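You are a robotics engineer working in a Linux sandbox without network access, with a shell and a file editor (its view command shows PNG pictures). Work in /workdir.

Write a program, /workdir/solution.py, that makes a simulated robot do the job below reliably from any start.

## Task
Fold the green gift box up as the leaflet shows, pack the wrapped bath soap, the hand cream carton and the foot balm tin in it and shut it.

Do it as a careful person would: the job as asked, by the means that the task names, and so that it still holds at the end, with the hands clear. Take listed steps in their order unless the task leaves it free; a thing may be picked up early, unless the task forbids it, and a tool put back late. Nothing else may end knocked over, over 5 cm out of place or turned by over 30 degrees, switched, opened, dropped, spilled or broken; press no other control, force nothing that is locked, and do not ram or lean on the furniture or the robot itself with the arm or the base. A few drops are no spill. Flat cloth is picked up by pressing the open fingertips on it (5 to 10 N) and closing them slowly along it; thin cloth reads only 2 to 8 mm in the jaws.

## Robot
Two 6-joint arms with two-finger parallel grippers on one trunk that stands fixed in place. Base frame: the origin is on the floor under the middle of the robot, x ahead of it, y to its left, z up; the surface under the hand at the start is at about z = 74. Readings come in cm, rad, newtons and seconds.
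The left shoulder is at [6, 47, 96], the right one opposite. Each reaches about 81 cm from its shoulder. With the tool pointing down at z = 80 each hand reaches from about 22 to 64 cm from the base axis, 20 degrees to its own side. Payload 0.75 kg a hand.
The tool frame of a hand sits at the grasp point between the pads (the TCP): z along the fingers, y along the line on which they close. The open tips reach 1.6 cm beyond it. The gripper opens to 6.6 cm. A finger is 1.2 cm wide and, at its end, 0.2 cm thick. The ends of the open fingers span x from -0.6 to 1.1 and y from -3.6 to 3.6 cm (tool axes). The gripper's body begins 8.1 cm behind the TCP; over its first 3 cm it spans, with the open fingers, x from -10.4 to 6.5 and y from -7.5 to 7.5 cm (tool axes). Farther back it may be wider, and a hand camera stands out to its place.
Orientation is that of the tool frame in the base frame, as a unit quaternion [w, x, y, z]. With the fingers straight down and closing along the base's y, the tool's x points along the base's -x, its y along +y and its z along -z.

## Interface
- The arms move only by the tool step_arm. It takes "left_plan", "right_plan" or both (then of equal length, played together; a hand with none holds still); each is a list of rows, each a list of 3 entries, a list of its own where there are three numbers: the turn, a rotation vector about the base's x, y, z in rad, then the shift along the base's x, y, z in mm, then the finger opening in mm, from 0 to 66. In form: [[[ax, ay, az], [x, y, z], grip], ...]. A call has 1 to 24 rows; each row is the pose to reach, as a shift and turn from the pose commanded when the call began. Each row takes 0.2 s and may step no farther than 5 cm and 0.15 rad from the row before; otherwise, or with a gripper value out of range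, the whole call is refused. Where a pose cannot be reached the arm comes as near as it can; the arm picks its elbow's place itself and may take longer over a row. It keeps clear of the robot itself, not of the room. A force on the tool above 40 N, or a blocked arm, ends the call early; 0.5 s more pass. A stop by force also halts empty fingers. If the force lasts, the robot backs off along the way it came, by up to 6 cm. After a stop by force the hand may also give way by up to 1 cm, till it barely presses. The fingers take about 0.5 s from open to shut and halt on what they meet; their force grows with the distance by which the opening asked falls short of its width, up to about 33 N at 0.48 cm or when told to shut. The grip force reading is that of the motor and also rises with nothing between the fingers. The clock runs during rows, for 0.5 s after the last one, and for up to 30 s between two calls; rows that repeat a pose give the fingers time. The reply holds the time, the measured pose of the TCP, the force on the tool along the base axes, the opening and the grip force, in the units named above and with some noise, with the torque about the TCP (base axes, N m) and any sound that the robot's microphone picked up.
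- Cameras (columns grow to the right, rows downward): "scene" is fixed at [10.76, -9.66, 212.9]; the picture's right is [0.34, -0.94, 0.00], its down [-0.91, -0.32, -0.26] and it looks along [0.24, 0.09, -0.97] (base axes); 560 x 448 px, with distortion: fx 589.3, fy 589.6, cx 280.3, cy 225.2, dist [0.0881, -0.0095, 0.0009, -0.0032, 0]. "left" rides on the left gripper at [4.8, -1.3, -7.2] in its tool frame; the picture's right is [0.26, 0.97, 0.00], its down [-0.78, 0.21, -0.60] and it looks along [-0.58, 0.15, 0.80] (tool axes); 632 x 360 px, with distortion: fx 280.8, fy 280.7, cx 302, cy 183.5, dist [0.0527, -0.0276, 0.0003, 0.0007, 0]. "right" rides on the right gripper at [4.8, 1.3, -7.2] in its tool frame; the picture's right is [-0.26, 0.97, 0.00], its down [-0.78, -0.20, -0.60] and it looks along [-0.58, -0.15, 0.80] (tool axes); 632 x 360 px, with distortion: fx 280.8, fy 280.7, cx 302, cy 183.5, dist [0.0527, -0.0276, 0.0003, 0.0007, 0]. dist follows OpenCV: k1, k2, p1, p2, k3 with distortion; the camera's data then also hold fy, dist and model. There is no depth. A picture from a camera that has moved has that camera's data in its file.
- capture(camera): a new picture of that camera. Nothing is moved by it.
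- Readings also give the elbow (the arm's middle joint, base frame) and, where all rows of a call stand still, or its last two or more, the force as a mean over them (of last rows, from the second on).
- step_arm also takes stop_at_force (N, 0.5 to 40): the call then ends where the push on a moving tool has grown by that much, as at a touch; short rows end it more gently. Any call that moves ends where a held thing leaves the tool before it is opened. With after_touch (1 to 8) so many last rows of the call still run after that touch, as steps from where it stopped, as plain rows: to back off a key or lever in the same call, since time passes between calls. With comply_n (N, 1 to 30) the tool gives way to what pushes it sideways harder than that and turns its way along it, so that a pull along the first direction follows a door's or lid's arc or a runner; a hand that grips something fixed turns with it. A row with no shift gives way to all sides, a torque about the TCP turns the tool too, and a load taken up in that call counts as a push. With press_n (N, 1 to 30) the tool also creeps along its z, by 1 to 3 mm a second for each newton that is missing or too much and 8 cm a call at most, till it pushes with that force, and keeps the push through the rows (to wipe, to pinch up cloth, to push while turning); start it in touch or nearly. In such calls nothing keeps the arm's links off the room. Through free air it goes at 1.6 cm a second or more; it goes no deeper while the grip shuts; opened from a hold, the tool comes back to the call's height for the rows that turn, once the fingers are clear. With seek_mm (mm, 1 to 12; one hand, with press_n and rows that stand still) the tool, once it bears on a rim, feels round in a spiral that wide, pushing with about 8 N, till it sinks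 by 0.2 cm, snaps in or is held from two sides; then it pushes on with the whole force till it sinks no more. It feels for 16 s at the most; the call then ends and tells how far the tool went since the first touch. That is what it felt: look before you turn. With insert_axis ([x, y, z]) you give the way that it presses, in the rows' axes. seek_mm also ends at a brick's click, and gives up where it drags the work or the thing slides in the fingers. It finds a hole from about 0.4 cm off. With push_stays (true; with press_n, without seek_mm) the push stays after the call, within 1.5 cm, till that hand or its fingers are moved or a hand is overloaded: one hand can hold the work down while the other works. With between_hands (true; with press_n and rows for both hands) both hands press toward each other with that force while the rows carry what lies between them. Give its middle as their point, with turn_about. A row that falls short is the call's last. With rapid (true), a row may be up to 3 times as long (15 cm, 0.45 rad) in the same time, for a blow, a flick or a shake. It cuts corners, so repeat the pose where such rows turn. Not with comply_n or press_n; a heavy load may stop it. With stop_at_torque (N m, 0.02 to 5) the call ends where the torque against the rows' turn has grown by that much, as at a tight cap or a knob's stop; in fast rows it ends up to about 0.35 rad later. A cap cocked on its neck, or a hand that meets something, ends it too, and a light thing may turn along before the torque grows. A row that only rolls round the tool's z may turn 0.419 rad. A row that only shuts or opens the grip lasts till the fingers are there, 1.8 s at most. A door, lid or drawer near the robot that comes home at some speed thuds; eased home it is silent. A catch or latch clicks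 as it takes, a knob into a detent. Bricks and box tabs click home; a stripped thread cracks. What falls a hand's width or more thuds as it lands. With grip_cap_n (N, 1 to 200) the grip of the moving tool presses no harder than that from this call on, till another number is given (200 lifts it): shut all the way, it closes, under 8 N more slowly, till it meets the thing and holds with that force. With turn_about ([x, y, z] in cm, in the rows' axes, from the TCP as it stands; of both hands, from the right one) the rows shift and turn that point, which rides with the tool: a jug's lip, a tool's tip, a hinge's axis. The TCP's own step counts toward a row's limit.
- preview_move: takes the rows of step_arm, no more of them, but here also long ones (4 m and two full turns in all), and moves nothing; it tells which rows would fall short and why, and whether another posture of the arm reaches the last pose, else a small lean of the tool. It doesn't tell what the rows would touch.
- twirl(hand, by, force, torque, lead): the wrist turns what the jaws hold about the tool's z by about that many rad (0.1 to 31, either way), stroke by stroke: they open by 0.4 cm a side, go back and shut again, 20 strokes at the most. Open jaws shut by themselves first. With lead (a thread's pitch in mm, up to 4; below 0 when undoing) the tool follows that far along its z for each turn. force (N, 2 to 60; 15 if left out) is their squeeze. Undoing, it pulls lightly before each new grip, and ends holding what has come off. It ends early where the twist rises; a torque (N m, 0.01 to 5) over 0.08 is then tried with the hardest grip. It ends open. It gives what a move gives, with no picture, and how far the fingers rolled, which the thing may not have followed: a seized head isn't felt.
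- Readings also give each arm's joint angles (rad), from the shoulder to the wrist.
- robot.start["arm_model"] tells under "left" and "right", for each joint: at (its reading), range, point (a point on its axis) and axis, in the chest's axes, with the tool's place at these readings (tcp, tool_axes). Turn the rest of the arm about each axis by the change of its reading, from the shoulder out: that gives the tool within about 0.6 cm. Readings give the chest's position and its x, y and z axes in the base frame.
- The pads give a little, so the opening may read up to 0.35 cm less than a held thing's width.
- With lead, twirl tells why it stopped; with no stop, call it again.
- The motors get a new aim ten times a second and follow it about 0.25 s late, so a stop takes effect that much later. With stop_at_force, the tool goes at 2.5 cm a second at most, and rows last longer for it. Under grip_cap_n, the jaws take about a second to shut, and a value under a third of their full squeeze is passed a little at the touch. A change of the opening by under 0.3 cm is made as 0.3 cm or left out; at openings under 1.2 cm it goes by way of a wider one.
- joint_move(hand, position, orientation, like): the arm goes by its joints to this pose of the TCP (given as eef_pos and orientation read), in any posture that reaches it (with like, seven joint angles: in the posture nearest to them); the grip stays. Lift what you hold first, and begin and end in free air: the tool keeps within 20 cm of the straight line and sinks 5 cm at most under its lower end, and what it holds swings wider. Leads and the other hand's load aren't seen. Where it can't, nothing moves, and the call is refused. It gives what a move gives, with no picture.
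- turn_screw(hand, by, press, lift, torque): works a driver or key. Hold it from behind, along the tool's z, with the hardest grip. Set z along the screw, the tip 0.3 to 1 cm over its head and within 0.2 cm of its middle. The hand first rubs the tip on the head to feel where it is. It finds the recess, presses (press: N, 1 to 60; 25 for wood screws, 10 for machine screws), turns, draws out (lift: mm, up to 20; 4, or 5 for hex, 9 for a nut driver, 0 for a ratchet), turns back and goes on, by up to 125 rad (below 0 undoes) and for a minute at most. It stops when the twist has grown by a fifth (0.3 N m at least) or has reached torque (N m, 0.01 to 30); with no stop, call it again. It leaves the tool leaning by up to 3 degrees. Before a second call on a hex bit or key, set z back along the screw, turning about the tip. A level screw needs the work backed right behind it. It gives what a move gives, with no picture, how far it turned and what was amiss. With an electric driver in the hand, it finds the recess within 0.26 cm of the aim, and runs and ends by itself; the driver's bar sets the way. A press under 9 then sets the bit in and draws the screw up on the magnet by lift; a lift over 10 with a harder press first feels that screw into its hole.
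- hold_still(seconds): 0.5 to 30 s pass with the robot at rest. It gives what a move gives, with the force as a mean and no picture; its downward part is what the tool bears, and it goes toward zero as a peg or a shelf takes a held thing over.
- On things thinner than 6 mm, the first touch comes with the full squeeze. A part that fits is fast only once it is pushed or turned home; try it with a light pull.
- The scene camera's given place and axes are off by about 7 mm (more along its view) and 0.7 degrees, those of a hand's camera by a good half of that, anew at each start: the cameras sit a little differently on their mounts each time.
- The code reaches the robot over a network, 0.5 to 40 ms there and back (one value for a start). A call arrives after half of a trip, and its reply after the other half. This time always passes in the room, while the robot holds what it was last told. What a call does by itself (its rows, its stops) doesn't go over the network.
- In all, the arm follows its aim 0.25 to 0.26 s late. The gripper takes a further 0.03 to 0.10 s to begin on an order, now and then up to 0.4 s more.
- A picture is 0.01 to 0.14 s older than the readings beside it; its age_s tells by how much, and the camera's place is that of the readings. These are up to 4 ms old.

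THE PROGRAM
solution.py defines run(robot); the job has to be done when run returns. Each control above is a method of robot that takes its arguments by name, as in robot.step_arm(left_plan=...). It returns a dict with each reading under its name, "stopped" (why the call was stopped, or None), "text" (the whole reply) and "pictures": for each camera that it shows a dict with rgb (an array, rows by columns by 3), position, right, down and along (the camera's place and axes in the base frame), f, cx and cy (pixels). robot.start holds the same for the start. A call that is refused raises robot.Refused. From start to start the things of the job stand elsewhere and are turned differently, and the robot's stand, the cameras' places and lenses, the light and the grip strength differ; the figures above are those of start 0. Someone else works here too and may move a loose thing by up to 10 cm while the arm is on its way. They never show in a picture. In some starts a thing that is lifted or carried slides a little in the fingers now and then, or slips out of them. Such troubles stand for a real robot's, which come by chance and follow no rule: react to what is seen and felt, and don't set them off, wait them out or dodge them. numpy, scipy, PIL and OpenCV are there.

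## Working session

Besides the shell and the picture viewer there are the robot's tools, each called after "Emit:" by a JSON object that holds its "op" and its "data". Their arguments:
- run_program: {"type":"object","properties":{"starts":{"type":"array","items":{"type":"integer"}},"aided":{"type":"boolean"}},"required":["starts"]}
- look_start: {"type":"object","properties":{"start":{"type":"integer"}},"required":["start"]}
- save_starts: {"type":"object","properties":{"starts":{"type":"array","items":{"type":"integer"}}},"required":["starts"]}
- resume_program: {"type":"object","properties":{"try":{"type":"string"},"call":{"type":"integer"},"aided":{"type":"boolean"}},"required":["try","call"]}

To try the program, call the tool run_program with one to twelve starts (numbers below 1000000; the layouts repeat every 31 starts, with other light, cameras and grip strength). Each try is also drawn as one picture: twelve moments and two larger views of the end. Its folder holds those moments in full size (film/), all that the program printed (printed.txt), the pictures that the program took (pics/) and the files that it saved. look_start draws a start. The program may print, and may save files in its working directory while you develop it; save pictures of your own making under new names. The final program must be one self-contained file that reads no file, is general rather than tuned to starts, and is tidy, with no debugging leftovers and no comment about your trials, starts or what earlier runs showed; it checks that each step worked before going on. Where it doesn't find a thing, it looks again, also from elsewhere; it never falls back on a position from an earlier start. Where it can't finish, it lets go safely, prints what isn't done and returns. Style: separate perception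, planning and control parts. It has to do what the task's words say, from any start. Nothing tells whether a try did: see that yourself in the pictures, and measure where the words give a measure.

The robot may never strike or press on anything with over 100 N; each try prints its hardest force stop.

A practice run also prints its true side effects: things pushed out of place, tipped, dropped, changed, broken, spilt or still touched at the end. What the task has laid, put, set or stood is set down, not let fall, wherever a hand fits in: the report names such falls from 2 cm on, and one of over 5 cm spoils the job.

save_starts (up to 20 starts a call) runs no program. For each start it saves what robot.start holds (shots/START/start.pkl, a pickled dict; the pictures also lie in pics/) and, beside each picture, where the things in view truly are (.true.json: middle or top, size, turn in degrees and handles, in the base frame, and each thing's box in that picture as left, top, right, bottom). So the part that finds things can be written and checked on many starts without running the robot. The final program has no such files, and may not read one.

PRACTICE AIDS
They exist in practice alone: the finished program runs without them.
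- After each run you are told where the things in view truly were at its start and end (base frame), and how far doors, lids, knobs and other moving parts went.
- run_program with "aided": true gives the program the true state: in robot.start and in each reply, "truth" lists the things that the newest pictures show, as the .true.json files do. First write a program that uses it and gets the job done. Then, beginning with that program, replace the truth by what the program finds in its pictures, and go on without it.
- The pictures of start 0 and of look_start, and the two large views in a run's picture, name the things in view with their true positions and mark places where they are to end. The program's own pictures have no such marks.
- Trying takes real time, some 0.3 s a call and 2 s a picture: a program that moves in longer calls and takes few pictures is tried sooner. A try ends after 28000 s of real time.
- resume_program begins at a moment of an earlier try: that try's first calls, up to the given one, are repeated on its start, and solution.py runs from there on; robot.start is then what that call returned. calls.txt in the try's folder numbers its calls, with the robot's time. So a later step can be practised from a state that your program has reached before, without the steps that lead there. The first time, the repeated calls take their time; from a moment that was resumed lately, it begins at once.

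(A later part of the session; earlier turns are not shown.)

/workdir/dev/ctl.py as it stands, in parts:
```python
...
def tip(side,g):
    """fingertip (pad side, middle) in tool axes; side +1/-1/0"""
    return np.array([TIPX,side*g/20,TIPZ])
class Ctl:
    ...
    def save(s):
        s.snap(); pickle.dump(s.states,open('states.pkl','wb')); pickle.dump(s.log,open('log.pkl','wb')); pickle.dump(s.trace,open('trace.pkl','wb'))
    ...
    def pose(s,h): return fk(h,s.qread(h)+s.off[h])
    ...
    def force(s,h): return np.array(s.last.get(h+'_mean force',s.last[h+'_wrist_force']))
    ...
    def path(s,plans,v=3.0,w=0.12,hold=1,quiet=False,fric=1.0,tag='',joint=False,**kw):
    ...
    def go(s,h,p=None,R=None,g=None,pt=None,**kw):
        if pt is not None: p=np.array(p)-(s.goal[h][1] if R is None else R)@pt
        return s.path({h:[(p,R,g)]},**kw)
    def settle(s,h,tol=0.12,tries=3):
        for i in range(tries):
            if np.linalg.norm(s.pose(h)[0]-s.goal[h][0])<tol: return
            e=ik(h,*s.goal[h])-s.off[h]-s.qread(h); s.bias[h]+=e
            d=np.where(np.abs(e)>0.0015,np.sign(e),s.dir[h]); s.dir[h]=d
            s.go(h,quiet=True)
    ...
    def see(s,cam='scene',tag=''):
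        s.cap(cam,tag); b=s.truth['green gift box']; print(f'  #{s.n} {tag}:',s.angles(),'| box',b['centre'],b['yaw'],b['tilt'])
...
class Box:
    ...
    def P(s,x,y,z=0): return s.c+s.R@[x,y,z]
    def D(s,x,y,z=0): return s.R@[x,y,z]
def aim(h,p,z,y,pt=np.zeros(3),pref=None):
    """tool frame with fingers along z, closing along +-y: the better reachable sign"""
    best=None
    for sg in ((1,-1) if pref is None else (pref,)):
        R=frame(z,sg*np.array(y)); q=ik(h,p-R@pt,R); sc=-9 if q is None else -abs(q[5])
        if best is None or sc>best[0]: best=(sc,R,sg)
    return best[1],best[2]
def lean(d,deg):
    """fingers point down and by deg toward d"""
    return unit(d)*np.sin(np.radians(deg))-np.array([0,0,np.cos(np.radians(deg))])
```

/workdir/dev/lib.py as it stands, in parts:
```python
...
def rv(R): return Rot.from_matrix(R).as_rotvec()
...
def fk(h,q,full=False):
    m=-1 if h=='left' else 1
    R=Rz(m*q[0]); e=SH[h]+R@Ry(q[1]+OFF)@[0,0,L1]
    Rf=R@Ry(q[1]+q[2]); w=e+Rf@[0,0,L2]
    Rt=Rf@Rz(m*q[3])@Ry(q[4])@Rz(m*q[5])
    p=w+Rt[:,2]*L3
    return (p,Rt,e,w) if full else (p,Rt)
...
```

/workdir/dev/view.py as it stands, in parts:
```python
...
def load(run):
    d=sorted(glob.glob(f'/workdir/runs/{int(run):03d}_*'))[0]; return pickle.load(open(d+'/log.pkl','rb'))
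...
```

View /workdir/tmp/v.png

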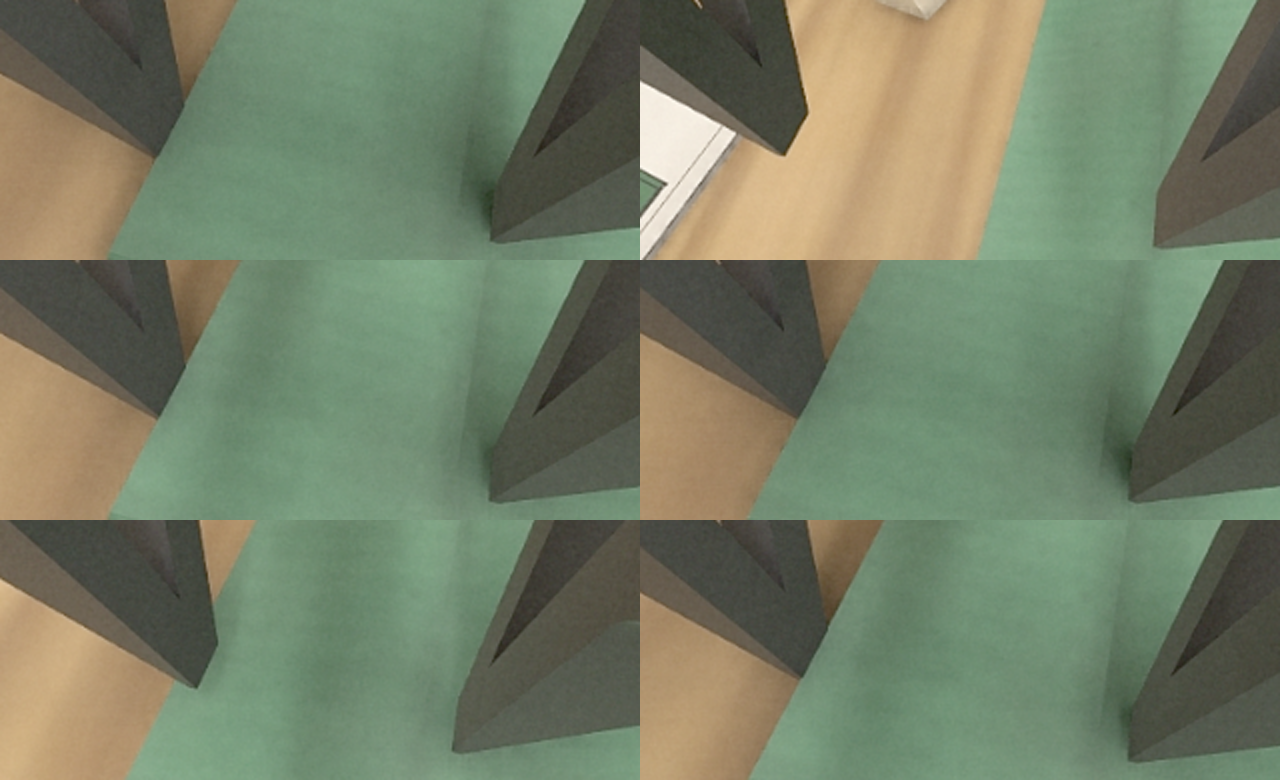

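```bash
cd /workdir; python3 - <<'E'
import sys; sys.path.insert(0,'dev')
from ctl import *
T=pickle.load(open('runs/016_start22/trace.pkl','rb')); S=pickle.load(open('runs/016_start22/states.pkl','rb'))
def jac(h,q):
    p,R=fk(h,q); J=[]
    for i in range(6):
        d=np.zeros(6); d[i]=1e-5; a,b=fk(h,q+d); J.append(np.r_[(a-p)/100,rv(b@R.T)]/1e-5)
    return np.array(J).T
X=[];Y=[]
for n,h,qc,qr,d,F in T:
    l=pickle.loads(S[n])['last']; w=np.r_[l[h+'_wrist_force'],l[h+'_moment']]; tau=jac(h,qr).T@w
    print(n,np.degrees(qc-qr),tau,w); X.append(qc-qr);Y.append(tau)
X=np.array(X);Y=np.array(Y)
for i in range(6): print(i,np.polyfit(X[:,i],Y[:,i],1))
print(qr)
E
```

```text
29 [ 0.2  -0.46 -1.07  0.12  0.21 -0.32] [-0.25  0.37  1.41 -0.05  0.99  0.09] [-4.    3.3   0.8  -0.03 -0.03  0.09]
30 [ 0.2  -0.65  0.07 -0.14 -0.23  0.05] [ 0.15 -0.91 -0.57  0.07 -0.06  0.07] [ 0.3  -0.7   1.6   0.08  0.02  0.06]
31 [ 0.2  -0.73  0.18 -0.34 -0.33  0.53] [ 0.08 -0.56 -0.2   0.05  0.09  0.01] [-0.3   0.    1.2   0.01  0.03  0.01]
32 [ 0.18  0.32 -0.25 -0.22 -1.11  0.41] [-0.25 -4.72  0.4  -0.    2.5  -0.07] [-8.    6.6  13.5   0.09  0.34 -0.08]
33 [ 0.12  0.33 -0.2  -0.13 -1.03  0.32] [-0.12 -5.   -0.14  0.13  2.24 -0.07] [-6.6   5.3  13.5   0.08  0.49 -0.09]
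35 [ 0.12  1.02 -0.27 -0.11 -1.96  0.26] [-0.25 -8.24 -0.72  0.09  3.34 -0.08] [-9.1   7.5  21.6   0.32  0.8  -0.12]
36 [ 0.23  0.11  0.38 -0.58 -1.54  0.7 ] [-0.02 -7.26 -2.36  0.16  1.25 -0.04] [-2.9   2.3  16.6   0.27  0.85 -0.06]
38 [-0.09  0.05  0.26 -0.17 -0.69  0.24] [ 0.25 -4.92 -1.71 -0.01  0.42 -0.03] [-2.5   1.3  10.9   0.15  0.31 -0.02]
40 [ 0.02 -0.05  0.28 -0.35 -0.37  0.49] [ 0.67 -5.84 -2.22 -0.12  0.09 -0.02] [-3.3   0.7  13.    0.23  0.35  0.06]
42 [ 0.32  0.37  0.51 -0.38 -0.18  0.94] [-0.34 -2.01 -1.19 -0.2  -0.14 -0.02] [ 0.7   0.3   3.8   0.04  0.04 -0.01]
44 [-0.09 -1.63 -1.15  0.21  0.24 -0.47] [0.13 1.83 1.13 0.17 0.15 0.01] [-0.3  -0.1  -3.6  -0.04 -0.04  0.  ]
46 [-0.21 -0.55 -0.85 -0.04  0.06 -0.36] [0.26 0.02 0.7  0.04 0.61 0.03] [-2.7   1.3   0.9   0.06 -0.02  0.03]
47 [-0.21 -0.57 -0.25  0.03  0.   -0.11] [ 0.4  -1.13 -0.44  0.19  0.13  0.03] [-0.8  -0.4   2.3   0.    0.03  0.03]
48 [-0.21 -0.75 -0.53  0.27 -0.28 -0.34] [-0.17  0.32  1.61 -0.1   1.24  0.05] [-5.    3.9   1.6   0.02 -0.06  0.05]
49 [-0.19  0.1  -0.46 -0.09 -1.01 -0.06] [-0.36 -4.22 -0.11 -0.02  2.01 -0.  ] [-5.5   4.9  11.4   0.21  0.43 -0.03]
50 [-0.19  0.18 -0.59 -0.19 -0.64 -0.02] [-0.58 -5.   -1.05  0.03  1.6   0.06] [-3.2   3.6  12.1   0.24  0.57  0.03]
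52 [-0.19  1.68 -0.27 -0.18 -1.99  0.03] [ -0.15 -10.7   -1.47   0.19   4.04  -0.05] [-10.8    8.5   26.9    0.53   1.08  -0.12]
53 [ 0.27  0.88  0.32 -0.63 -1.37  0.83] [ 0.05 -9.77 -3.2   0.16  1.61 -0.06] [-4.3   3.2  21.7   0.4   0.99 -0.08]
55 [ 0.08  0.69  0.59 -0.58 -1.22  0.78] [-0.4  -9.05 -3.72 -0.2   0.47  0.03] [-2.1   2.3  18.9   0.35  0.56  0.07]
57 [ 0.02  0.68  0.36 -0.67 -0.52  0.85] [ 0.66 -8.31 -3.13 -0.27  0.16 -0.06] [-4.5   1.7  18.    0.32  0.42  0.05]
59 [ 0.2   1.06  0.58  0.46 -0.25  0.21] [-0.03 -1.61 -1.28 -0.21 -0.35 -0.06] [ 1.2  -0.7   2.5   0.02 -0.02 -0.05]
61 [-0.17 -1.88 -1.08  0.3   0.05 -0.44] [ 0.02  1.6   0.67  0.11 -0.05  0.04] [ 0.7  -0.6  -3.4  -0.05 -0.06  0.02]
0 [-9.55 -0.01]
1 [-214.21   -3.83]
2 [-125.08   -1.14]
3 [3.07 0.02]
4 [-81.37   0.1 ]
5 [-3.68  0.01]
[ 0.72  0.56  1.6  -0.38  0.65 -0.69]
```

```bash
cd /workdir; cat > solution.py <<'E'
import sys; sys.path.insert(0,'/workdir/dev')
from ctl import *
def run(robot):
  a=Ctl(robot,('010',28))
  try:
    h='left'
    for press,cap in [(2.6,16)]:
        b=a.truth['green gift box']; B=Box(b['centre'],np.radians(b['yaw']))
        def st(tag):
            p,R=a.pose(h); g=a.last[h+'_finger_gap']*10; M=a.last[h+'_moment']; a.see(h,tag); b=a.truth['green gift box']; B=Box(b['centre'],np.radians(b['yaw']))
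            print('     tips',[(B.R.T@(p+R@tip(s,g)-B.c)).round(2) for s in(-sg,sg)],M); 
        R,sg=aim(h,B.P(12,6),lean(B.D(-1,0),2.5),B.D(1,0)); t=tip(-sg,66)
        a.go(h,B.P(8.7,6,4),R,66,pt=t,joint=True,quiet=True); a.go(h,B.P(8.7,6,1),pt=t,quiet=True); a.settle(h)
        a.go(h,B.P(8.7,6,-press),pt=t,v=0.5,tag='down',grip_cap_n=200)
        a.go(h,g=54,hold=1); st('shut')
        for l in (-1,-4,-7,-10,-14,-20,-28):
            R,_=aim(h,B.P(12,6),lean(B.D(-1,0),l),B.D(1,0),pref=sg)
            a.go(h,B.P(9.2,6,-press-0.5),R,45,pt=tip(-sg,57),w=0.06,hold=0,grip_cap_n=cap); st(f'{l}')
        a.go(h,g=66,hold=3); st('open')
        a.go(h,B.P(9,6,6),pt=t); st('up')
  finally: a.save()
E
```

```text
(no output)
```

Emit:
{"op": "resume_program", "data": {"try": "010_start22", "call": 28, "aided": true}}

```text
start 22: the program ran to its end; ended at 74 s after 24 calls; force stops 0; side effects: none; picture: runs/017_start22/film.png
truly, at the start (base frame, cm): green gift box middle [35.9, 11.6, 74.1], turned -7.0 degrees; wrapped bath soap middle [56.9, -2.6, 75.1], turned 55.0 degrees; green gift box inside top [35.9, 11.8, 74.3], turned -7.0 degrees; hand cream carton middle [31.1, -14.1, 75.1], turned -154.0 degrees; foot balm tin middle [44.8, -19.7, 75.1], turned -39.0 degrees; green gift box left side middle [23.7, 13.1, 74.1], turned to 0.0 degrees (shut 90.0, open 0.0); green gift box back wall middle [37.2, 22.9, 74.1], turned to -0.0 degrees (shut 90.0, open 0.0); green gift box front wall middle [34.6, 0.4, 74.1], turned to -0.0 degrees (shut 90.0, open 0.0); green gift box left back ear middle [25.0, 24.2, 74.1], turned to 0.0 degrees (shut 90.0, open 0.0); green gift box left front ear middle [22.4, 1.9, 74.1], turned to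 -0.0 degrees (shut 90.0, open 0.0); green gift box right side middle [48.1, 10.2, 74.1], turned to 0.0 degrees (shut 90.0, open 0.0); green gift box wall top middle [34.2, -2.6, 74.1], turned to -0.0 degrees (shut 90.0, open 0.0); green gift box inner wall middle [33.9, -5.5, 74.1], turned to -0.0 degrees (shut 90.0, open 0.0); green gift box right back ear middle [49.5, 21.3, 74.1], turned to 0.0 degrees (shut 90.0, open 0.0); green gift box right front ear middle [46.8, -1.0, 74.1], turned to -0.0 degrees (shut 90.0, open 0.0); green gift box lid middle [38.5, 33.6, 74.1], turned to 0.0 degrees (shut 90.0, open 0.0)
truly, at the end (base frame, cm): green gift box middle [37.0, 10.9, 74.1], turned -6.0 degrees; wrapped bath soap middle [56.9, -2.6, 75.1], turned 55.0 degrees; green gift box inside top [37.0, 11.1, 74.3], turned -6.0 degrees; hand cream carton middle [31.1, -14.1, 75.1], turned -154.0 degrees; foot balm tin middle [44.8, -19.7, 75.1], turned -39.0 degrees; green gift box right back ear middle [50.4, 20.7, 74.2], turned to 0.5 degrees (shut 90.0, open 0.0); green gift box right side middle [49.2, 9.5, 74.2], turned to 0.2 degrees (shut 90.0, open 0.0); green gift box back wall middle [38.2, 22.1, 74.1], turned to 0.0 degrees (shut 90.0, open 0.0); green gift box right lid wing middle [50.7, 32.0, 74.2], turned to 0.0 degrees (shut 90.0, open 0.0); green gift box right front ear middle [47.9, -1.7, 74.2], turned to 0.2 degrees (shut 90.0, open 0.0); green gift box lid middle [39.4, 32.9, 74.1], turned to -0.0 degrees (shut 90.0, open 0.0); green gift box front wall middle [35.7, -0.4, 74.2], turned to 0.1 degrees (shut 90.0, open 0.0); green gift box left back ear middle [26.0, 23.4, 74.2], turned to 0.1 degrees (shut 90.0, open 0.0); green gift box wall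 top middle [35.4, -3.3, 74.2], turned to -0.0 degrees (shut 90.0, open 0.0); green gift box left side middle [24.7, 12.3, 74.2], turned to 0.1 degrees (shut 90.0, open 0.0); green gift box inner wall middle [35.0, -6.3, 74.2], turned to -0.0 degrees (shut 90.0, open 0.0)
truly, parts that move: green gift box left side turns from 90 (shut) to 0 (open) degrees: 0 at the start, 0 to 0.1 on the way, 0.1 at the end; green gift box back wall turns from 90 (shut) to 0 (open) degrees: -0 at the start, -0 to 0.3 on the way, 0 at the end; green gift box front wall turns from 90 (shut) to 0 (open) degrees: -0 at the start, -0 to 0.7 on the way, 0.1 at the end; green gift box left back ear turns from 90 (shut) to 0 (open) degrees: 0 at the start, 0 to 0.1 on the way, 0.1 at the end; green gift box left front ear turns from 90 (shut) to 0 (open) degrees: -0 at the start, -0 to -0 on the way, -0 at the end; green gift box right side turns from 90 (shut) to 0 (open) degrees: 0 at the start, 0 to 12.4 on the way, 0.2 at the end; green gift box wall top turns from 90 (shut) to 0 (open) degrees: -0 at the start, -0 to -0 on the way, -0 at the end; green gift box inner wall turns from 90 (shut) to 0 (open) degrees: -0 at the start, -0 to -0 on the way, -0 at the end
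#32 down l d[ 0.48 -0.38  2.78] r[-0.7 -0.9 -0.2] F[-13.  10.  31.] g6.6/0.2  
#33  l d[ 0.65 -0.6   2.84] r[-0.9 -1.3 -0.1] F[-10.   8.  31.] g5.92/15.9  
  #34 shut: fw=1 rs=1 | box [36.8, 11.0, 74.1] -7.0 0
     tips [array([8.83, 5.96, 0.14]), array([14.75,  5.94,  0.04])] [0.44, 1.11, -0.18]
#35  l d[ 0.62 -0.61  3.33] r[-1.1 -1.3 -0.2] F[-6.  4. 26.] g5.92/15.9  
  #36 -1: fw=1 rs=5 | box [36.8, 11.0, 74.1] -7.0 0
     tips [array([8.85, 5.94, 0.15]), array([14.77,  5.92,  0.4 ])] [0.48, 1.16, -0.25]
#37  l d[ 0.63 -0.66  3.34] r[-1.2 -1.7 -0.2] F[-6.  4. 27.] g5.89/15.4  
  #38 -4: fw=1 rs=9 | box [36.9, 10.9, 74.1] -7.0 0
     tips [array([8.79, 5.97, 0.14]), array([14.65,  5.96,  0.74])] [0.45, 1.22, -0.21]
#39  l d[ 0.71 -0.73  3.36] r[-1.2 -1.8 -0.3] F[-7.  5. 29.] g5.86/14.4  
  #40 -7: fw=1 rs=12 | box [37.0, 10.9, 74.1] -7.0 0
     tips [array([8.8 , 5.9 , 0.16]), array([14.59,  5.89,  1.07])] [0.51, 1.3, -0.19]
#41  l d[ 0.78 -0.98  3.27] r[-1.7 -2.7 -0.2] F[-5.  2. 24.] g4.59/1.7  
  #42 -10:  | box [37.7, 10.5, 74.1] -7.0 0
     tips [array([8.82, 5.96, 0.16]), array([13.3 ,  5.96,  1.18])] [0.37, 0.76, -0.07]
#43  l d[ 0.81 -0.99  3.24] r[-1.8 -2.2 -0.2] F[-6.  3. 24.] g4.56/0.7  
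  #44 -14:  | box [37.7, 10.5, 74.1] -7.0 0
     tips [array([8.85, 5.93, 0.19]), array([13.22,  5.95,  1.48])] [0.43, 0.69, 0.02]
#45  l d[ 0.89 -1.05  3.16] r[-2.1 -2.4 -0.1] F[-8.  3. 23.] g4.53/0.0  
  #46 -20:  | box [37.8, 10.5, 74.1] -7.0 0
     tips [array([8.85, 5.85, 0.18]), array([13.03,  5.9 ,  1.92])] [0.46, 0.66, 0.0]
#47  l d[ 0.95 -1.09  3.11] r[-2.2 -2.4 -0.1] F[-5.  3. 20.] g4.46/0.1  
  #48 -28:  | box [37.8, 10.4, 74.1] -7.0 0
     tips [array([8.91, 5.91, 0.24]), array([12.74,  5.98,  2.52])] [0.31, 0.43, 0.07]
#49  l d[ 1.44 -1.16  3.75] r[-2.6 -3.3 -0. ] F[ 1. -0.  4.] g6.57/0.0  
  #50 open:  | box [37.6, 10.4, 74.1] -7.0 0
     tips [array([8.74, 5.89, 0.3 ]), array([14.34,  6.02,  3.74])] [0.1, 0.08, -0.04]
#51  l d[-0.13  0.08  0.01] r[-0.1  0.   0.2] F[ 0.  1. -3.] g6.6/0.0  
  #52 up:  | box [37.0, 10.9, 74.1] -6.0 0
     tips [array([7.79, 6.48, 6.01]), array([13.62,  6.4 ,  9.11])] [-0.06, -0.04, -0.03]
```

```bash
cd /workdir; cat > solution.py <<'E'
import sys; sys.path.insert(0,'/workdir/dev')
from ctl import *
def run(robot):
  a=Ctl(robot,('010',28))
  try:
    h='left'
    for press,cap in [(1.6,4),(1.6,9),(2.6,18)]:
        b=a.truth['green gift box']; B=Box(b['centre'],np.radians(b['yaw']))
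        def st(tag):
            p,R=a.pose(h); g=a.last[h+'_finger_gap']*10; M=a.last[h+'_moment']; gf=a.last[h+'_grasp_force']; F=a.force(h); a.cap(h,tag); b=a.truth['green gift box']; B=Box(b['centre'],np.radians(b['yaw']))
            th=a.truth['right side']['now']; T=[(B.R.T@(p+R@tip(s,g)-B.c)).round(2)[[0,2]] for s in(-sg,sg)]
            print(tag,th,*T,round(T[1][1]-5.3*np.sin(np.radians(th)),2),gf,F[2],round(np.hypot(*M[:2]),2)); return g
        R,sg=aim(h,B.P(12,6),lean(B.D(-1,0),2.5),B.D(1,0)); t=tip(-sg,66)
        a.go(h,B.P(8.7,6,4),R,66,pt=t,joint=True,quiet=True); a.go(h,B.P(8.7,6,1),pt=t,quiet=True); a.settle(h)
        a.go(h,B.P(8.7,6,-press),pt=t,v=0.5,quiet=True,grip_cap_n=200)
        a.go(h,g=55,hold=1,quiet=True); st('shut')
        for l in np.arange(-1,-20,-1.5):
            R,_=aim(h,B.P(12,6),lean(B.D(-1,0),l),B.D(1,0),pref=sg)
            a.go(h,B.P(9.2,6,-press-0.5),R,45,pt=tip(-sg,57),w=0.06,hold=0,grip_cap_n=cap,quiet=True)
            if st(f'{l}')<52: break
        a.go(h,B.P(9,6,6),g=66,pt=t,quiet=True); st('up')
  finally: a.save()
E
```

```text
(no output)
```

Emit:
{"op": "resume_program", "data": {"try": "010_start22", "call": 28, "aided": true}}

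```text
start 22: the program ran to its end; ended at 99 s after 62 calls; force stops 0; side effects: none; picture: runs/018_start22/film.png
truly, at the start (base frame, cm): green gift box middle [35.9, 11.6, 74.1], turned -7.0 degrees; wrapped bath soap middle [56.9, -2.6, 75.1], turned 55.0 degrees; green gift box inside top [35.9, 11.8, 74.3], turned -7.0 degrees; hand cream carton middle [31.1, -14.1, 75.1], turned -154.0 degrees; foot balm tin middle [44.8, -19.7, 75.1], turned -39.0 degrees; green gift box left side middle [23.7, 13.1, 74.1], turned to 0.0 degrees (shut 90.0, open 0.0); green gift box back wall middle [37.2, 22.9, 74.1], turned to -0.0 degrees (shut 90.0, open 0.0); green gift box front wall middle [34.6, 0.4, 74.1], turned to -0.0 degrees (shut 90.0, open 0.0); green gift box left back ear middle [25.0, 24.2, 74.1], turned to 0.0 degrees (shut 90.0, open 0.0); green gift box left front ear middle [22.4, 1.9, 74.1], turned to -0.0 degrees (shut 90.0, open 0.0); green gift box right side middle [48.1, 10.2, 74.1], turned to 0.0 degrees (shut 90.0, open 0.0); green gift box wall top middle [34.2, -2.6, 74.1], turned to -0.0 degrees (shut 90.0, open 0.0); green gift box inner wall middle [33.9, -5.5, 74.1], turned to -0.0 degrees (shut 90.0, open 0.0); green gift box right back ear middle [49.5, 21.3, 74.1], turned to 0.0 degrees (shut 90.0, open 0.0); green gift box right front ear middle [46.8, -1.0, 74.1], turned to -0.0 degrees (shut 90.0, open 0.0); green gift box lid middle [38.5, 33.6, 74.1], turned to 0.0 degrees (shut 90.0, open 0.0)
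truly, at the end (base frame, cm): green gift box middle [37.3, 10.4, 74.1], turned -6.0 degrees; wrapped bath soap middle [56.9, -2.6, 75.1], turned 55.0 degrees; green gift box inside top [37.3, 10.6, 74.3], turned -6.0 degrees; hand cream carton middle [31.1, -14.1, 75.1], turned -154.0 degrees; foot balm tin middle [44.8, -19.7, 75.1], turned -39.0 degrees; green gift box right back ear middle [50.8, 20.2, 74.2], turned to 0.4 degrees (shut 90.0, open 0.0); green gift box right side middle [49.6, 9.0, 74.2], turned to 0.1 degrees (shut 90.0, open 0.0); green gift box back wall middle [38.6, 21.6, 74.2], turned to 0.0 degrees (shut 90.0, open 0.0); green gift box right lid wing middle [51.0, 31.5, 74.2], turned to 0.0 degrees (shut 90.0, open 0.0); green gift box right front ear middle [48.3, -2.1, 74.2], turned to 0.4 degrees (shut 90.0, open 0.0); green gift box lid middle [39.7, 32.4, 74.2], turned to -0.0 degrees (shut 90.0, open 0.0); green gift box front wall middle [36.1, -0.9, 74.2], turned to 0.1 degrees (shut 90.0, open 0.0); green gift box wall top middle [35.8, -3.8, 74.2], turned to -0.0 degrees (shut 90.0, open 0.0); green gift box left back ear middle [26.3, 22.9, 74.2], turned to 0.1 degrees (shut 90.0, open 0.0); green gift box left side middle [25.1, 11.7, 74.2], turned to 0.2 degrees (shut 90.0, open 0.0); green gift box inner wall middle [35.4, -6.8, 74.2], turned to -0.0 degrees (shut 90.0, open 0.0)
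truly, parts that move: green gift box left side turns from 90 (shut) to 0 (open) degrees: 0 at the start, 0 to 0.2 on the way, 0.2 at the end; green gift box back wall turns from 90 (shut) to 0 (open) degrees: -0 at the start, -0 to 0.3 on the way, 0 at the end; green gift box front wall turns from 90 (shut) to 0 (open) degrees: -0 at the start, -0 to 0.6 on the way, 0.1 at the end; green gift box left back ear turns from 90 (shut) to 0 (open) degrees: 0 at the start, 0 to 0.1 on the way, 0.1 at the end; green gift box left front ear turns from 90 (shut) to 0 (open) degrees: -0 at the start, -0 to -0 on the way, -0 at the end; green gift box right side turns from 90 (shut) to 0 (open) degrees: 0 at the start, 0 to 11.9 on the way, 0.1 at the end; green gift box wall top turns from 90 (shut) to 0 (open) degrees: -0 at the start, -0 to -0 on the way, -0 at the end; green gift box inner wall turns from 90 (shut) to 0 (open) degrees: -0 at the start, -0 to -0 on the way, -0 at the end
shut 0.3 [8.87 0.13] [14.76 -0.11] -0.14 12.8 21.71 1.01
-1.0 0.7 [8.75 0.15] [14.64  0.3 ] 0.24 3.2 16.8 0.79
-2.5 0.7 [8.8  0.16] [14.65  0.48] 0.42 2.2 16.8 0.78
-4.0 0.7 [8.82 0.15] [14.66  0.67] 0.61 1.8 16.2 0.74
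-5.5 0.7 [8.84 0.15] [14.66  0.82] 0.76 2.8 15.6 0.75
-7.0 0.7 [8.84 0.16] [14.64  1.  ] 0.94 1.9 16.1 0.77
-8.5 0.7 [8.77 0.18] [14.54  1.16] 1.1 2.0 17.4 0.77
-10.0 0.7 [8.81 0.19] [14.53  1.33] 1.27 1.6 17.2 0.79
-11.5 0.7 [8.9 0.2] [13.73  1.33] 1.27 0.4 12.6 0.35
up 0.7 [8.09 6.05] [14.54  7.31] 7.25 0.0 -2.4 0.07
shut 1.1 [8.96 0.14] [14.76 -0.05] -0.15 9.5 21.29 1.02
-1.0 5.4 [8.9  0.16] [14.67  0.36] -0.14 9.0 15.6 0.85
-2.5 6.9 [8.9  0.18] [14.66  0.51] -0.13 8.3 16.5 0.87
-4.0 8.9 [8.97 0.15] [14.69  0.67] -0.15 8.9 16.4 0.86
-5.5 10.5 [8.98 0.18] [14.68  0.84] -0.13 8.6 16.1 0.88
-7.0 11.9 [9.   0.17] [14.68  0.99] -0.1 8.1 16.9 0.95
-8.5 0.1 [9.   0.18] [13.52  0.99] 0.98 0.1 9.8 0.38
up 0.1 [8.21 5.95] [14.74  6.89] 6.88 0.0 -2.5 0.04
shut 1.1 [8.83 0.13] [14.75  0.01] -0.09 13.2 28.86 1.25
-1.0 5.3 [8.81 0.15] [14.69  0.41] -0.08 16.3 24.6 1.17
-2.5 6.9 [8.84 0.16] [14.71  0.58] -0.06 15.7 23.5 1.11
-4.0 8.9 [8.98 0.15] [14.59  0.75] -0.07 16.1 22.9 1.08
-5.5 10.1 [9.59 0.17] [14.59  0.88] -0.05 18.9 19.7 0.65
up 0.1 [8.77 5.89] [15.34  6.54] 6.53 0.0 -1.9 0.06
```

```bash
cd /workdir; sed -i 's/for press,cap in \[(1.6,4),(1.6,9),(2.6,18)\]/for press,cap in [(1.6,9),(2.4,15)]/; s/B.P(9.2,6,-press-0.5)/B.P(7.9,6.6,-press-0.5)/; s/np.arange(-1,-20,-1.5)/[-1,-4,-6,-7.5,-9,-11,-14,-18,-24,-30]/; s/<52: break/<47: break/' solution.py; sed -i "s/gf,F\[2\],/gf,F.round(),/" solution.py
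```

```text
(no output)
```

Emit:
{"op": "resume_program", "data": {"try": "010_start22", "call": 28, "aided": true}}

```text
start 22: the program ran to its end; ended at 85 s after 50 calls; force stops 0; side effects: none; picture: runs/019_start22/film.png
truly, at the start (base frame, cm): green gift box middle [35.9, 11.6, 74.1], turned -7.0 degrees; wrapped bath soap middle [56.9, -2.6, 75.1], turned 55.0 degrees; green gift box inside top [35.9, 11.8, 74.3], turned -7.0 degrees; hand cream carton middle [31.1, -14.1, 75.1], turned -154.0 degrees; foot balm tin middle [44.8, -19.7, 75.1], turned -39.0 degrees; green gift box left side middle [23.7, 13.1, 74.1], turned to 0.0 degrees (shut 90.0, open 0.0); green gift box back wall middle [37.2, 22.9, 74.1], turned to -0.0 degrees (shut 90.0, open 0.0); green gift box front wall middle [34.6, 0.4, 74.1], turned to -0.0 degrees (shut 90.0, open 0.0); green gift box left back ear middle [25.0, 24.2, 74.1], turned to 0.0 degrees (shut 90.0, open 0.0); green gift box left front ear middle [22.4, 1.9, 74.1], turned to -0.0 degrees (shut 90.0, open 0.0); green gift box right side middle [48.1, 10.2, 74.1], turned to 0.0 degrees (shut 90.0, open 0.0); green gift box wall top middle [34.2, -2.6, 74.1], turned to -0.0 degrees (shut 90.0, open 0.0); green gift box inner wall middle [33.9, -5.5, 74.1], turned to -0.0 degrees (shut 90.0, open 0.0); green gift box right back ear middle [49.5, 21.3, 74.1], turned to 0.0 degrees (shut 90.0, open 0.0); green gift box right front ear middle [46.8, -1.0, 74.1], turned to -0.0 degrees (shut 90.0, open 0.0); green gift box lid middle [38.5, 33.6, 74.1], turned to 0.0 degrees (shut 90.0, open 0.0)
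truly, at the end (base frame, cm): green gift box middle [35.8, 11.5, 74.1], turned -5.0 degrees; wrapped bath soap middle [56.9, -2.6, 75.1], turned 55.0 degrees; green gift box inside top [35.8, 11.7, 74.3], turned -5.0 degrees; hand cream carton middle [31.1, -14.1, 75.1], turned -154.0 degrees; foot balm tin middle [44.8, -19.7, 75.1], turned -39.0 degrees; green gift box right side middle [48.0, 10.4, 74.7], turned to 12.5 degrees (shut 90.0, open 0.0); green gift box right back ear middle [49.0, 21.6, 74.7], turned to 0.2 degrees (shut 90.0, open 0.0); green gift box back wall middle [36.9, 22.8, 74.2], turned to 0.0 degrees (shut 90.0, open 0.0); green gift box right front ear middle [46.9, -0.8, 74.7], turned to 0.3 degrees (shut 90.0, open 0.0); green gift box right lid wing middle [49.1, 32.8, 74.2], turned to 0.0 degrees (shut 90.0, open 0.0); green gift box lid middle [37.9, 33.5, 74.2], turned to -0.0 degrees (shut 90.0, open 0.0); green gift box front wall middle [34.8, 0.2, 74.2], turned to 0.1 degrees (shut 90.0, open 0.0); green gift box wall top middle [34.5, -2.7, 74.2], turned to -0.0 degrees (shut 90.0, open 0.0); green gift box left back ear middle [24.6, 23.9, 74.2], turned to 0.1 degrees (shut 90.0, open 0.0); green gift box left side middle [23.5, 12.7, 74.2], turned to 0.1 degrees (shut 90.0, open 0.0); green gift box inner wall middle [34.2, -5.7, 74.2], turned to -0.0 degrees (shut 90.0, open 0.0)
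truly, parts that move: green gift box left side turns from 90 (shut) to 0 (open) degrees: 0 at the start, 0 to 0.1 on the way, 0.1 at the end; green gift box back wall turns from 90 (shut) to 0 (open) degrees: -0 at the start, -0 to 0.3 on the way, 0 at the end; green gift box front wall turns from 90 (shut) to 0 (open) degrees: -0 at the start, -0 to 0.5 on the way, 0.1 at the end; green gift box left back ear turns from 90 (shut) to 0 (open) degrees: 0 at the start, 0 to 0.1 on the way, 0.1 at the end; green gift box left front ear turns from 90 (shut) to 0 (open) degrees: -0 at the start, -0 to -0 on the way, -0 at the end; green gift box right side turns from 90 (shut) to 0 (open) degrees: 0 at the start, 0 to 37.4 on the way, 12.5 at the end; green gift box wall top turns from 90 (shut) to 0 (open) degrees: -0 at the start, -0 to -0 on the way, -0 at the end; green gift box inner wall turns from 90 (shut) to 0 (open) degrees: -0 at the start, -0 to -0 on the way, -0 at the end
shut 0.4 [8.9  0.13] [14.73 -0.06] -0.1 9.9 [-10.   8.  23.] 0.8
-1 7.3 [8.85 0.18] [14.63  0.61] -0.06 8.9 [ 7. -5. 11.] 0.45
-4 10.7 [8.9  0.19] [14.65  0.92] -0.06 8.4 [ 7. -5. 12.] 0.45
-6 12.6 [8.91 0.19] [14.61  1.08] -0.08 7.5 [ 6. -5. 11.] 0.46
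-7.5 14.5 [8.89 0.21] [14.56  1.28] -0.05 8.1 [ 6. -4. 12.] 0.59
-9 15.8 [8.88 0.21] [14.53  1.4 ] -0.04 7.3 [ 5. -4. 12.] 0.57
-11 18.2 [8.9  0.19] [14.47  1.58] -0.08 7.0 [ 6. -3. 12.] 0.56
-14 2.5 [8.83 0.2 ] [13.11  1.46] 1.23 0.1 [ 1. -1. 13.] 0.38
up 2.5 [8.61 6.03] [14.98  7.64] 7.41 0.0 [ 0. -1. -2.] 0.09
shut 2.8 [8.84 0.13] [14.67 -0.04] -0.3 13.0 [-11.   8.  28.] 1.18
-1 9.7 [8.85 0.17] [14.63  0.63] -0.26 15.9 [ 4. -4. 17.] 0.63
-4 12.8 [9.63 0.23] [14.6   0.94] -0.23 14.1 [ 6. -5. 15.] 0.43
-6 14.5 [9.61 0.22] [14.56  1.07] -0.26 13.5 [ 7. -4. 14.] 0.52
-7.5 15.9 [9.6  0.24] [14.52  1.24] -0.21 13.5 [ 6. -4. 14.] 0.52
-9 17.4 [9.61 0.23] [14.48  1.34] -0.24 14.3 [ 6. -2. 15.] 0.56
-11 19.0 [9.6  0.25] [14.43  1.5 ] -0.23 14.1 [ 6. -4. 15.] 0.6
-14 22.1 [9.59 0.24] [14.35  1.75] -0.24 14.0 [ 4. -2. 16.] 0.6
-18 26.1 [9.6  0.26] [14.23  2.11] -0.22 13.9 [ 5. -2. 15.] 0.55
-24 31.8 [9.67 0.27] [14.09  2.57] -0.22 13.0 [ 4. -2. 15.] 0.47
-30 37.4 [9.69 0.33] [13.84  3.05] -0.17 11.9 [ 5. -4. 12.] 0.32
up 12.5 [9.53 6.29] [15.24  9.6 ] 8.45 0.1 [-0. -0. -3.] 0.08
```

```bash
cd /workdir; tail -2 runs/019_start22/calls.txt; cat > solution.py <<'E'
import sys; sys.path.insert(0,'/workdir/dev')
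from ctl import *
def run(robot):
  a=Ctl(robot,('019',78))
  try:
    h='left'; press=2.0; cap=14
    for cyc in range(5):
        b=a.truth['green gift box']; B=Box(b['centre'],np.radians(b['yaw']))
        def st(tag):
            p,R=a.pose(h); g=a.last[h+'_finger_gap']*10; M=a.last[h+'_moment']; gf=a.last[h+'_grasp_force']; F=a.force(h); a.cap(h,tag); b=a.truth['green gift box']; B=Box(b['centre'],np.radians(b['yaw']))
            th=a.truth['right side']['now']; T=[(B.R.T@(p+R@tip(s,g)-B.c)).round(2)[[0,2]] for s in(-sg,sg)]
            print(a.n,tag,th,*T,g,gf,F.round(),b['centre'][:2],b['yaw']); return g
        R,sg=aim(h,B.P(12,5),lean(B.D(-1,0),2.5),B.D(1,0)); t=tip(-sg,66)
        a.go(h,B.P(8.9,5,7),R,66,pt=t,joint=True,quiet=True); a.go(h,B.P(8.9,5,1),pt=t,quiet=True); a.settle(h)
        a.go(h,B.P(8.6,5.2,-press),pt=t,v=0.5,quiet=True,grip_cap_n=200)
        a.go(h,g=0,hold=8,quiet=True,grip_cap_n=cap); g=st('shut')
        for l in [-15,-30,-42] if g>10 else [-15,-30]:
            R,_=aim(h,B.P(12,5),lean(B.D(-1,0),l),B.D(1,0),pref=sg)
            a.go(h,B.P(8.6,5.5,-press-0.3),R,0,pt=tip(-sg,g),w=0.06,hold=0,quiet=True); g=st(f'{l}')
        a.go(h,a.goal[h][0]+[0,0,press+0.3],quiet=True); a.go(h,g=66,quiet=True); a.go(h,a.goal[h][0]-a.goal[h][1][:,2]*6,quiet=True); st('up')
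        if g<10: break
    for i in range(3): a.go(h,hold=22,quiet=True); st('wait')
  finally: a.save()
E
```

```text
77 84.8 s step_arm
78 84.8 s capture
```

Emit:
{"op": "resume_program", "data": {"try": "019_start22", "call": 78, "aided": true}}

```text
start 22: the program ran to its end; ended at 168 s after 50 calls; force stops 0; side effects: none; picture: runs/020_start22/film.png
truly, at the start (base frame, cm): green gift box middle [35.9, 11.6, 74.1], turned -7.0 degrees; wrapped bath soap middle [56.9, -2.6, 75.1], turned 55.0 degrees; green gift box inside top [35.9, 11.8, 74.3], turned -7.0 degrees; hand cream carton middle [31.1, -14.1, 75.1], turned -154.0 degrees; foot balm tin middle [44.8, -19.7, 75.1], turned -39.0 degrees; green gift box left side middle [23.7, 13.1, 74.1], turned to 0.0 degrees (shut 90.0, open 0.0); green gift box back wall middle [37.2, 22.9, 74.1], turned to -0.0 degrees (shut 90.0, open 0.0); green gift box front wall middle [34.6, 0.4, 74.1], turned to -0.0 degrees (shut 90.0, open 0.0); green gift box left back ear middle [25.0, 24.2, 74.1], turned to 0.0 degrees (shut 90.0, open 0.0); green gift box left front ear middle [22.4, 1.9, 74.1], turned to -0.0 degrees (shut 90.0, open 0.0); green gift box right side middle [48.1, 10.2, 74.1], turned to 0.0 degrees (shut 90.0, open 0.0); green gift box wall top middle [34.2, -2.6, 74.1], turned to -0.0 degrees (shut 90.0, open 0.0); green gift box inner wall middle [33.9, -5.5, 74.1], turned to -0.0 degrees (shut 90.0, open 0.0); green gift box right back ear middle [49.5, 21.3, 74.1], turned to 0.0 degrees (shut 90.0, open 0.0); green gift box right front ear middle [46.8, -1.0, 74.1], turned to -0.0 degrees (shut 90.0, open 0.0); green gift box lid middle [38.5, 33.6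, 74.1], turned to 0.0 degrees (shut 90.0, open 0.0)
truly, at the end (base frame, cm): green gift box middle [32.4, 12.2, 74.2], turned -3.0 degrees; wrapped bath soap middle [56.9, -2.6, 75.1], turned 55.0 degrees; green gift box inside top [32.4, 12.3, 74.3], turned -3.0 degrees; hand cream carton middle [31.1, -14.1, 75.1], turned -154.0 degrees; foot balm tin middle [44.8, -19.7, 75.1], turned -39.0 degrees; green gift box right side middle [43.3, 11.6, 76.5], turned to 61.8 degrees (shut 90.0, open 0.0); green gift box right back ear middle [43.8, 22.9, 76.5], turned to 0.2 degrees (shut 90.0, open 0.0); green gift box back wall middle [32.9, 23.5, 74.2], turned to -0.0 degrees (shut 90.0, open 0.0); green gift box right front ear middle [42.7, 0.4, 76.5], turned to 0.1 degrees (shut 90.0, open 0.0); green gift box front wall middle [31.8, 0.9, 74.2], turned to 0.2 degrees (shut 90.0, open 0.0); green gift box right lid wing middle [44.7, 34.1, 74.2], turned to 0.1 degrees (shut 90.0, open 0.0); green gift box lid middle [33.5, 34.3, 74.1], turned to 0.0 degrees (shut 90.0, open 0.0); green gift box left side middle [20.1, 12.8, 74.2], turned to 0.5 degrees (shut 90.0, open 0.0); green gift box wall top middle [31.7, -2.1, 74.2], turned to -0.1 degrees (shut 90.0, open 0.0); green gift box left back ear middle [20.6, 24.0, 74.2], turned to 0.3 degrees (shut 90.0, open 0.0); green gift box inner wall middle [31.6, -5.1, 74.2], turned to -0.0 degrees (shut 90.0, open 0.0)
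truly, parts that move: green gift box left side turns from 90 (shut) to 0 (open) degrees: 0 at the start, 0 to 0.5 on the way, 0.5 at the end; green gift box back wall turns from 90 (shut) to 0 (open) degrees: -0 at the start, -0.6 to 0.3 on the way, -0 at the end; green gift box front wall turns from 90 (shut) to 0 (open) degrees: -0 at the start, -0 to 0.9 on the way, 0.2 at the end; green gift box left back ear turns from 90 (shut) to 0 (open) degrees: 0 at the start, 0 to 0.3 on the way, 0.3 at the end; green gift box left front ear turns from 90 (shut) to 0 (open) degrees: -0 at the start, -0 to -0 on the way, -0 at the end; green gift box right side turns from 90 (shut) to 0 (open) degrees: 0 at the start, 0 to 116.8 on the way, 61.8 at the end; green gift box wall top turns from 90 (shut) to 0 (open) degrees: -0 at the start, -0.2 to -0 on the way, -0.1 at the end; green gift box inner wall turns from 90 (shut) to 0 (open) degrees: -0 at the start, -0.1 to -0 on the way, -0 at the end
83 shut 13.1 [8.85 0.14] [14.55 -0.01] 57.0 12.6 [-6.  4. 26.] [36.3, 11.3] -6.0
85 -15 31.9 [9.62 0.21] [14.28  1.65] 48.7 12.7 [ 0.  0. 14.] [36.2, 11.3] -6.0
87 -30 47.3 [9.6 0.3] [13.68  2.89] 48.4 11.4 [ 2. -1. 13.] [36.3, 11.2] -5.0
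89 -42 59.7 [9.6  0.36] [13.01  3.74] 48.0 11.1 [-2.  1. 20.] [36.3, 11.2] -5.0
93 up 28.8 [5.08 4.26] [9.93 8.65] 65.4 0.0 [ 2. -3. -3.] [34.9, 11.9] -5.0
99 shut 29.3 [9.05 0.15] [13.88 -0.01] 48.4 11.6 [-8.  5. 28.] [35.7, 11.5] -5.0
101 -15 50.2 [9.5  0.22] [13.5   1.47] 41.900000000000006 13.0 [ 2.  0. 14.] [35.7, 11.5] -5.0
103 -30 68.2 [9.57 0.51] [12.76  2.59] 38.1 12.5 [ 0.  2. 14.] [35.7, 11.5] -5.0
105 -42 81.1 [9.53 0.6 ] [12.14  3.25] 37.2 13.7 [-2.  3. 24.] [35.7, 11.5] -5.0
109 up 49.0 [4.11 3.86] [8.99 8.3 ] 66.0 0.1 [ 2. -3. -3.] [34.6, 12.0] -5.0
114 shut 81.9 [8.94 0.11] [9.74 0.08] 8.100000000000001 11.5 [-10.   5.  29.] [37.2, 11.0] -5.0
116 -15 105.0 [9.3  0.23] [9.5 0.3] 2.2 14.8 [ 7. -4. 11.] [36.1, 11.6] -5.0
118 -30 116.8 [9.38 0.27] [9.59 0.4 ] 2.5 15.2 [ 6. -3. 11.] [35.8, 11.5] -4.0
122 up 61.8 [5.49 3.84] [11.16  7.15] 65.7 0.0 [ 2. -3. -4.] [32.4, 12.2] -3.0
124 wait 61.8 [5.44 3.86] [11.11  7.17] 65.7 0.1 [ 2. -2. -3.] [32.4, 12.2] -3.0
126 wait 61.8 [5.41 3.91] [11.08  7.22] 65.7 0.0 [ 2. -2. -2.] [32.4, 12.2] -3.0
128 wait 61.8 [5.38 3.95] [11.05  7.26] 65.7 0.0 [ 1. -1. -2.] [32.4, 12.2] -3.0
```

```bash
cd /workdir; cat > solution.py <<'E'
import sys; sys.path.insert(0,'/workdir/dev')
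from ctl import *
def run(robot):
  a=Ctl(robot,('020',128))
  try:
    h='left'; press=1.0; cap=14
    for L,wait in [(15,0),(28,0),(28,20),(42,0),(42,20)]:
        b=a.truth['green gift box']; B=Box(b['centre'],np.radians(b['yaw']))
        def st(tag):
            p,R=a.pose(h); g=a.last[h+'_finger_gap']*10; M=a.last[h+'_moment']; gf=a.last[h+'_grasp_force']; F=a.force(h); a.cap(h,tag); b=a.truth['green gift box']; B=Box(b['centre'],np.radians(b['yaw']))
            th=a.truth['right side']['now']; T=[(B.R.T@(p+R@tip(s,g)-B.c)).round(2)[[0,2]] for s in(-sg,sg)]
            print(a.n,tag,th,*T,round(g,1),gf,F.round(),M,b['centre'][:2],b['yaw']); return g
        R0,sg=aim(h,B.P(12,3),lean(B.D(-1,0),0),B.D(1,0)); t=tip(-sg,66)
        a.go(h,B.P(6.5,3,8),R0,66,pt=t,joint=True,quiet=True); a.go(h,B.P(6.5,3,1),pt=t,quiet=True)
        a.go(h,g=0,hold=8,quiet=True,grip_cap_n=cap); g=st('shut')
        a.go(h,B.P(9.5,3,-press),pt=tip(0,0),v=0.5,quiet=True)
        R,_=aim(h,B.P(12,3),lean(B.D(-1,0),-L),B.D(1,0),pref=sg)
        a.go(h,B.P(9.3,3,-press),R,0,pt=tip(0,0),w=0.06,hold=0,quiet=True); g=st(f'{L}')
        if wait: a.r.hold_still(seconds=wait); a.n+=1; st('held')
        a.go(h,B.P(9.5,3,1),R0,0,pt=tip(0,0),w=0.06,hold=0,quiet=True); st('back')
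        a.go(h,g=66,quiet=True); st('open'); a.go(h,a.goal[h][0]+[0,0,7],quiet=True); st('up')
  finally: a.save()
E
```

```text
(no output)
```

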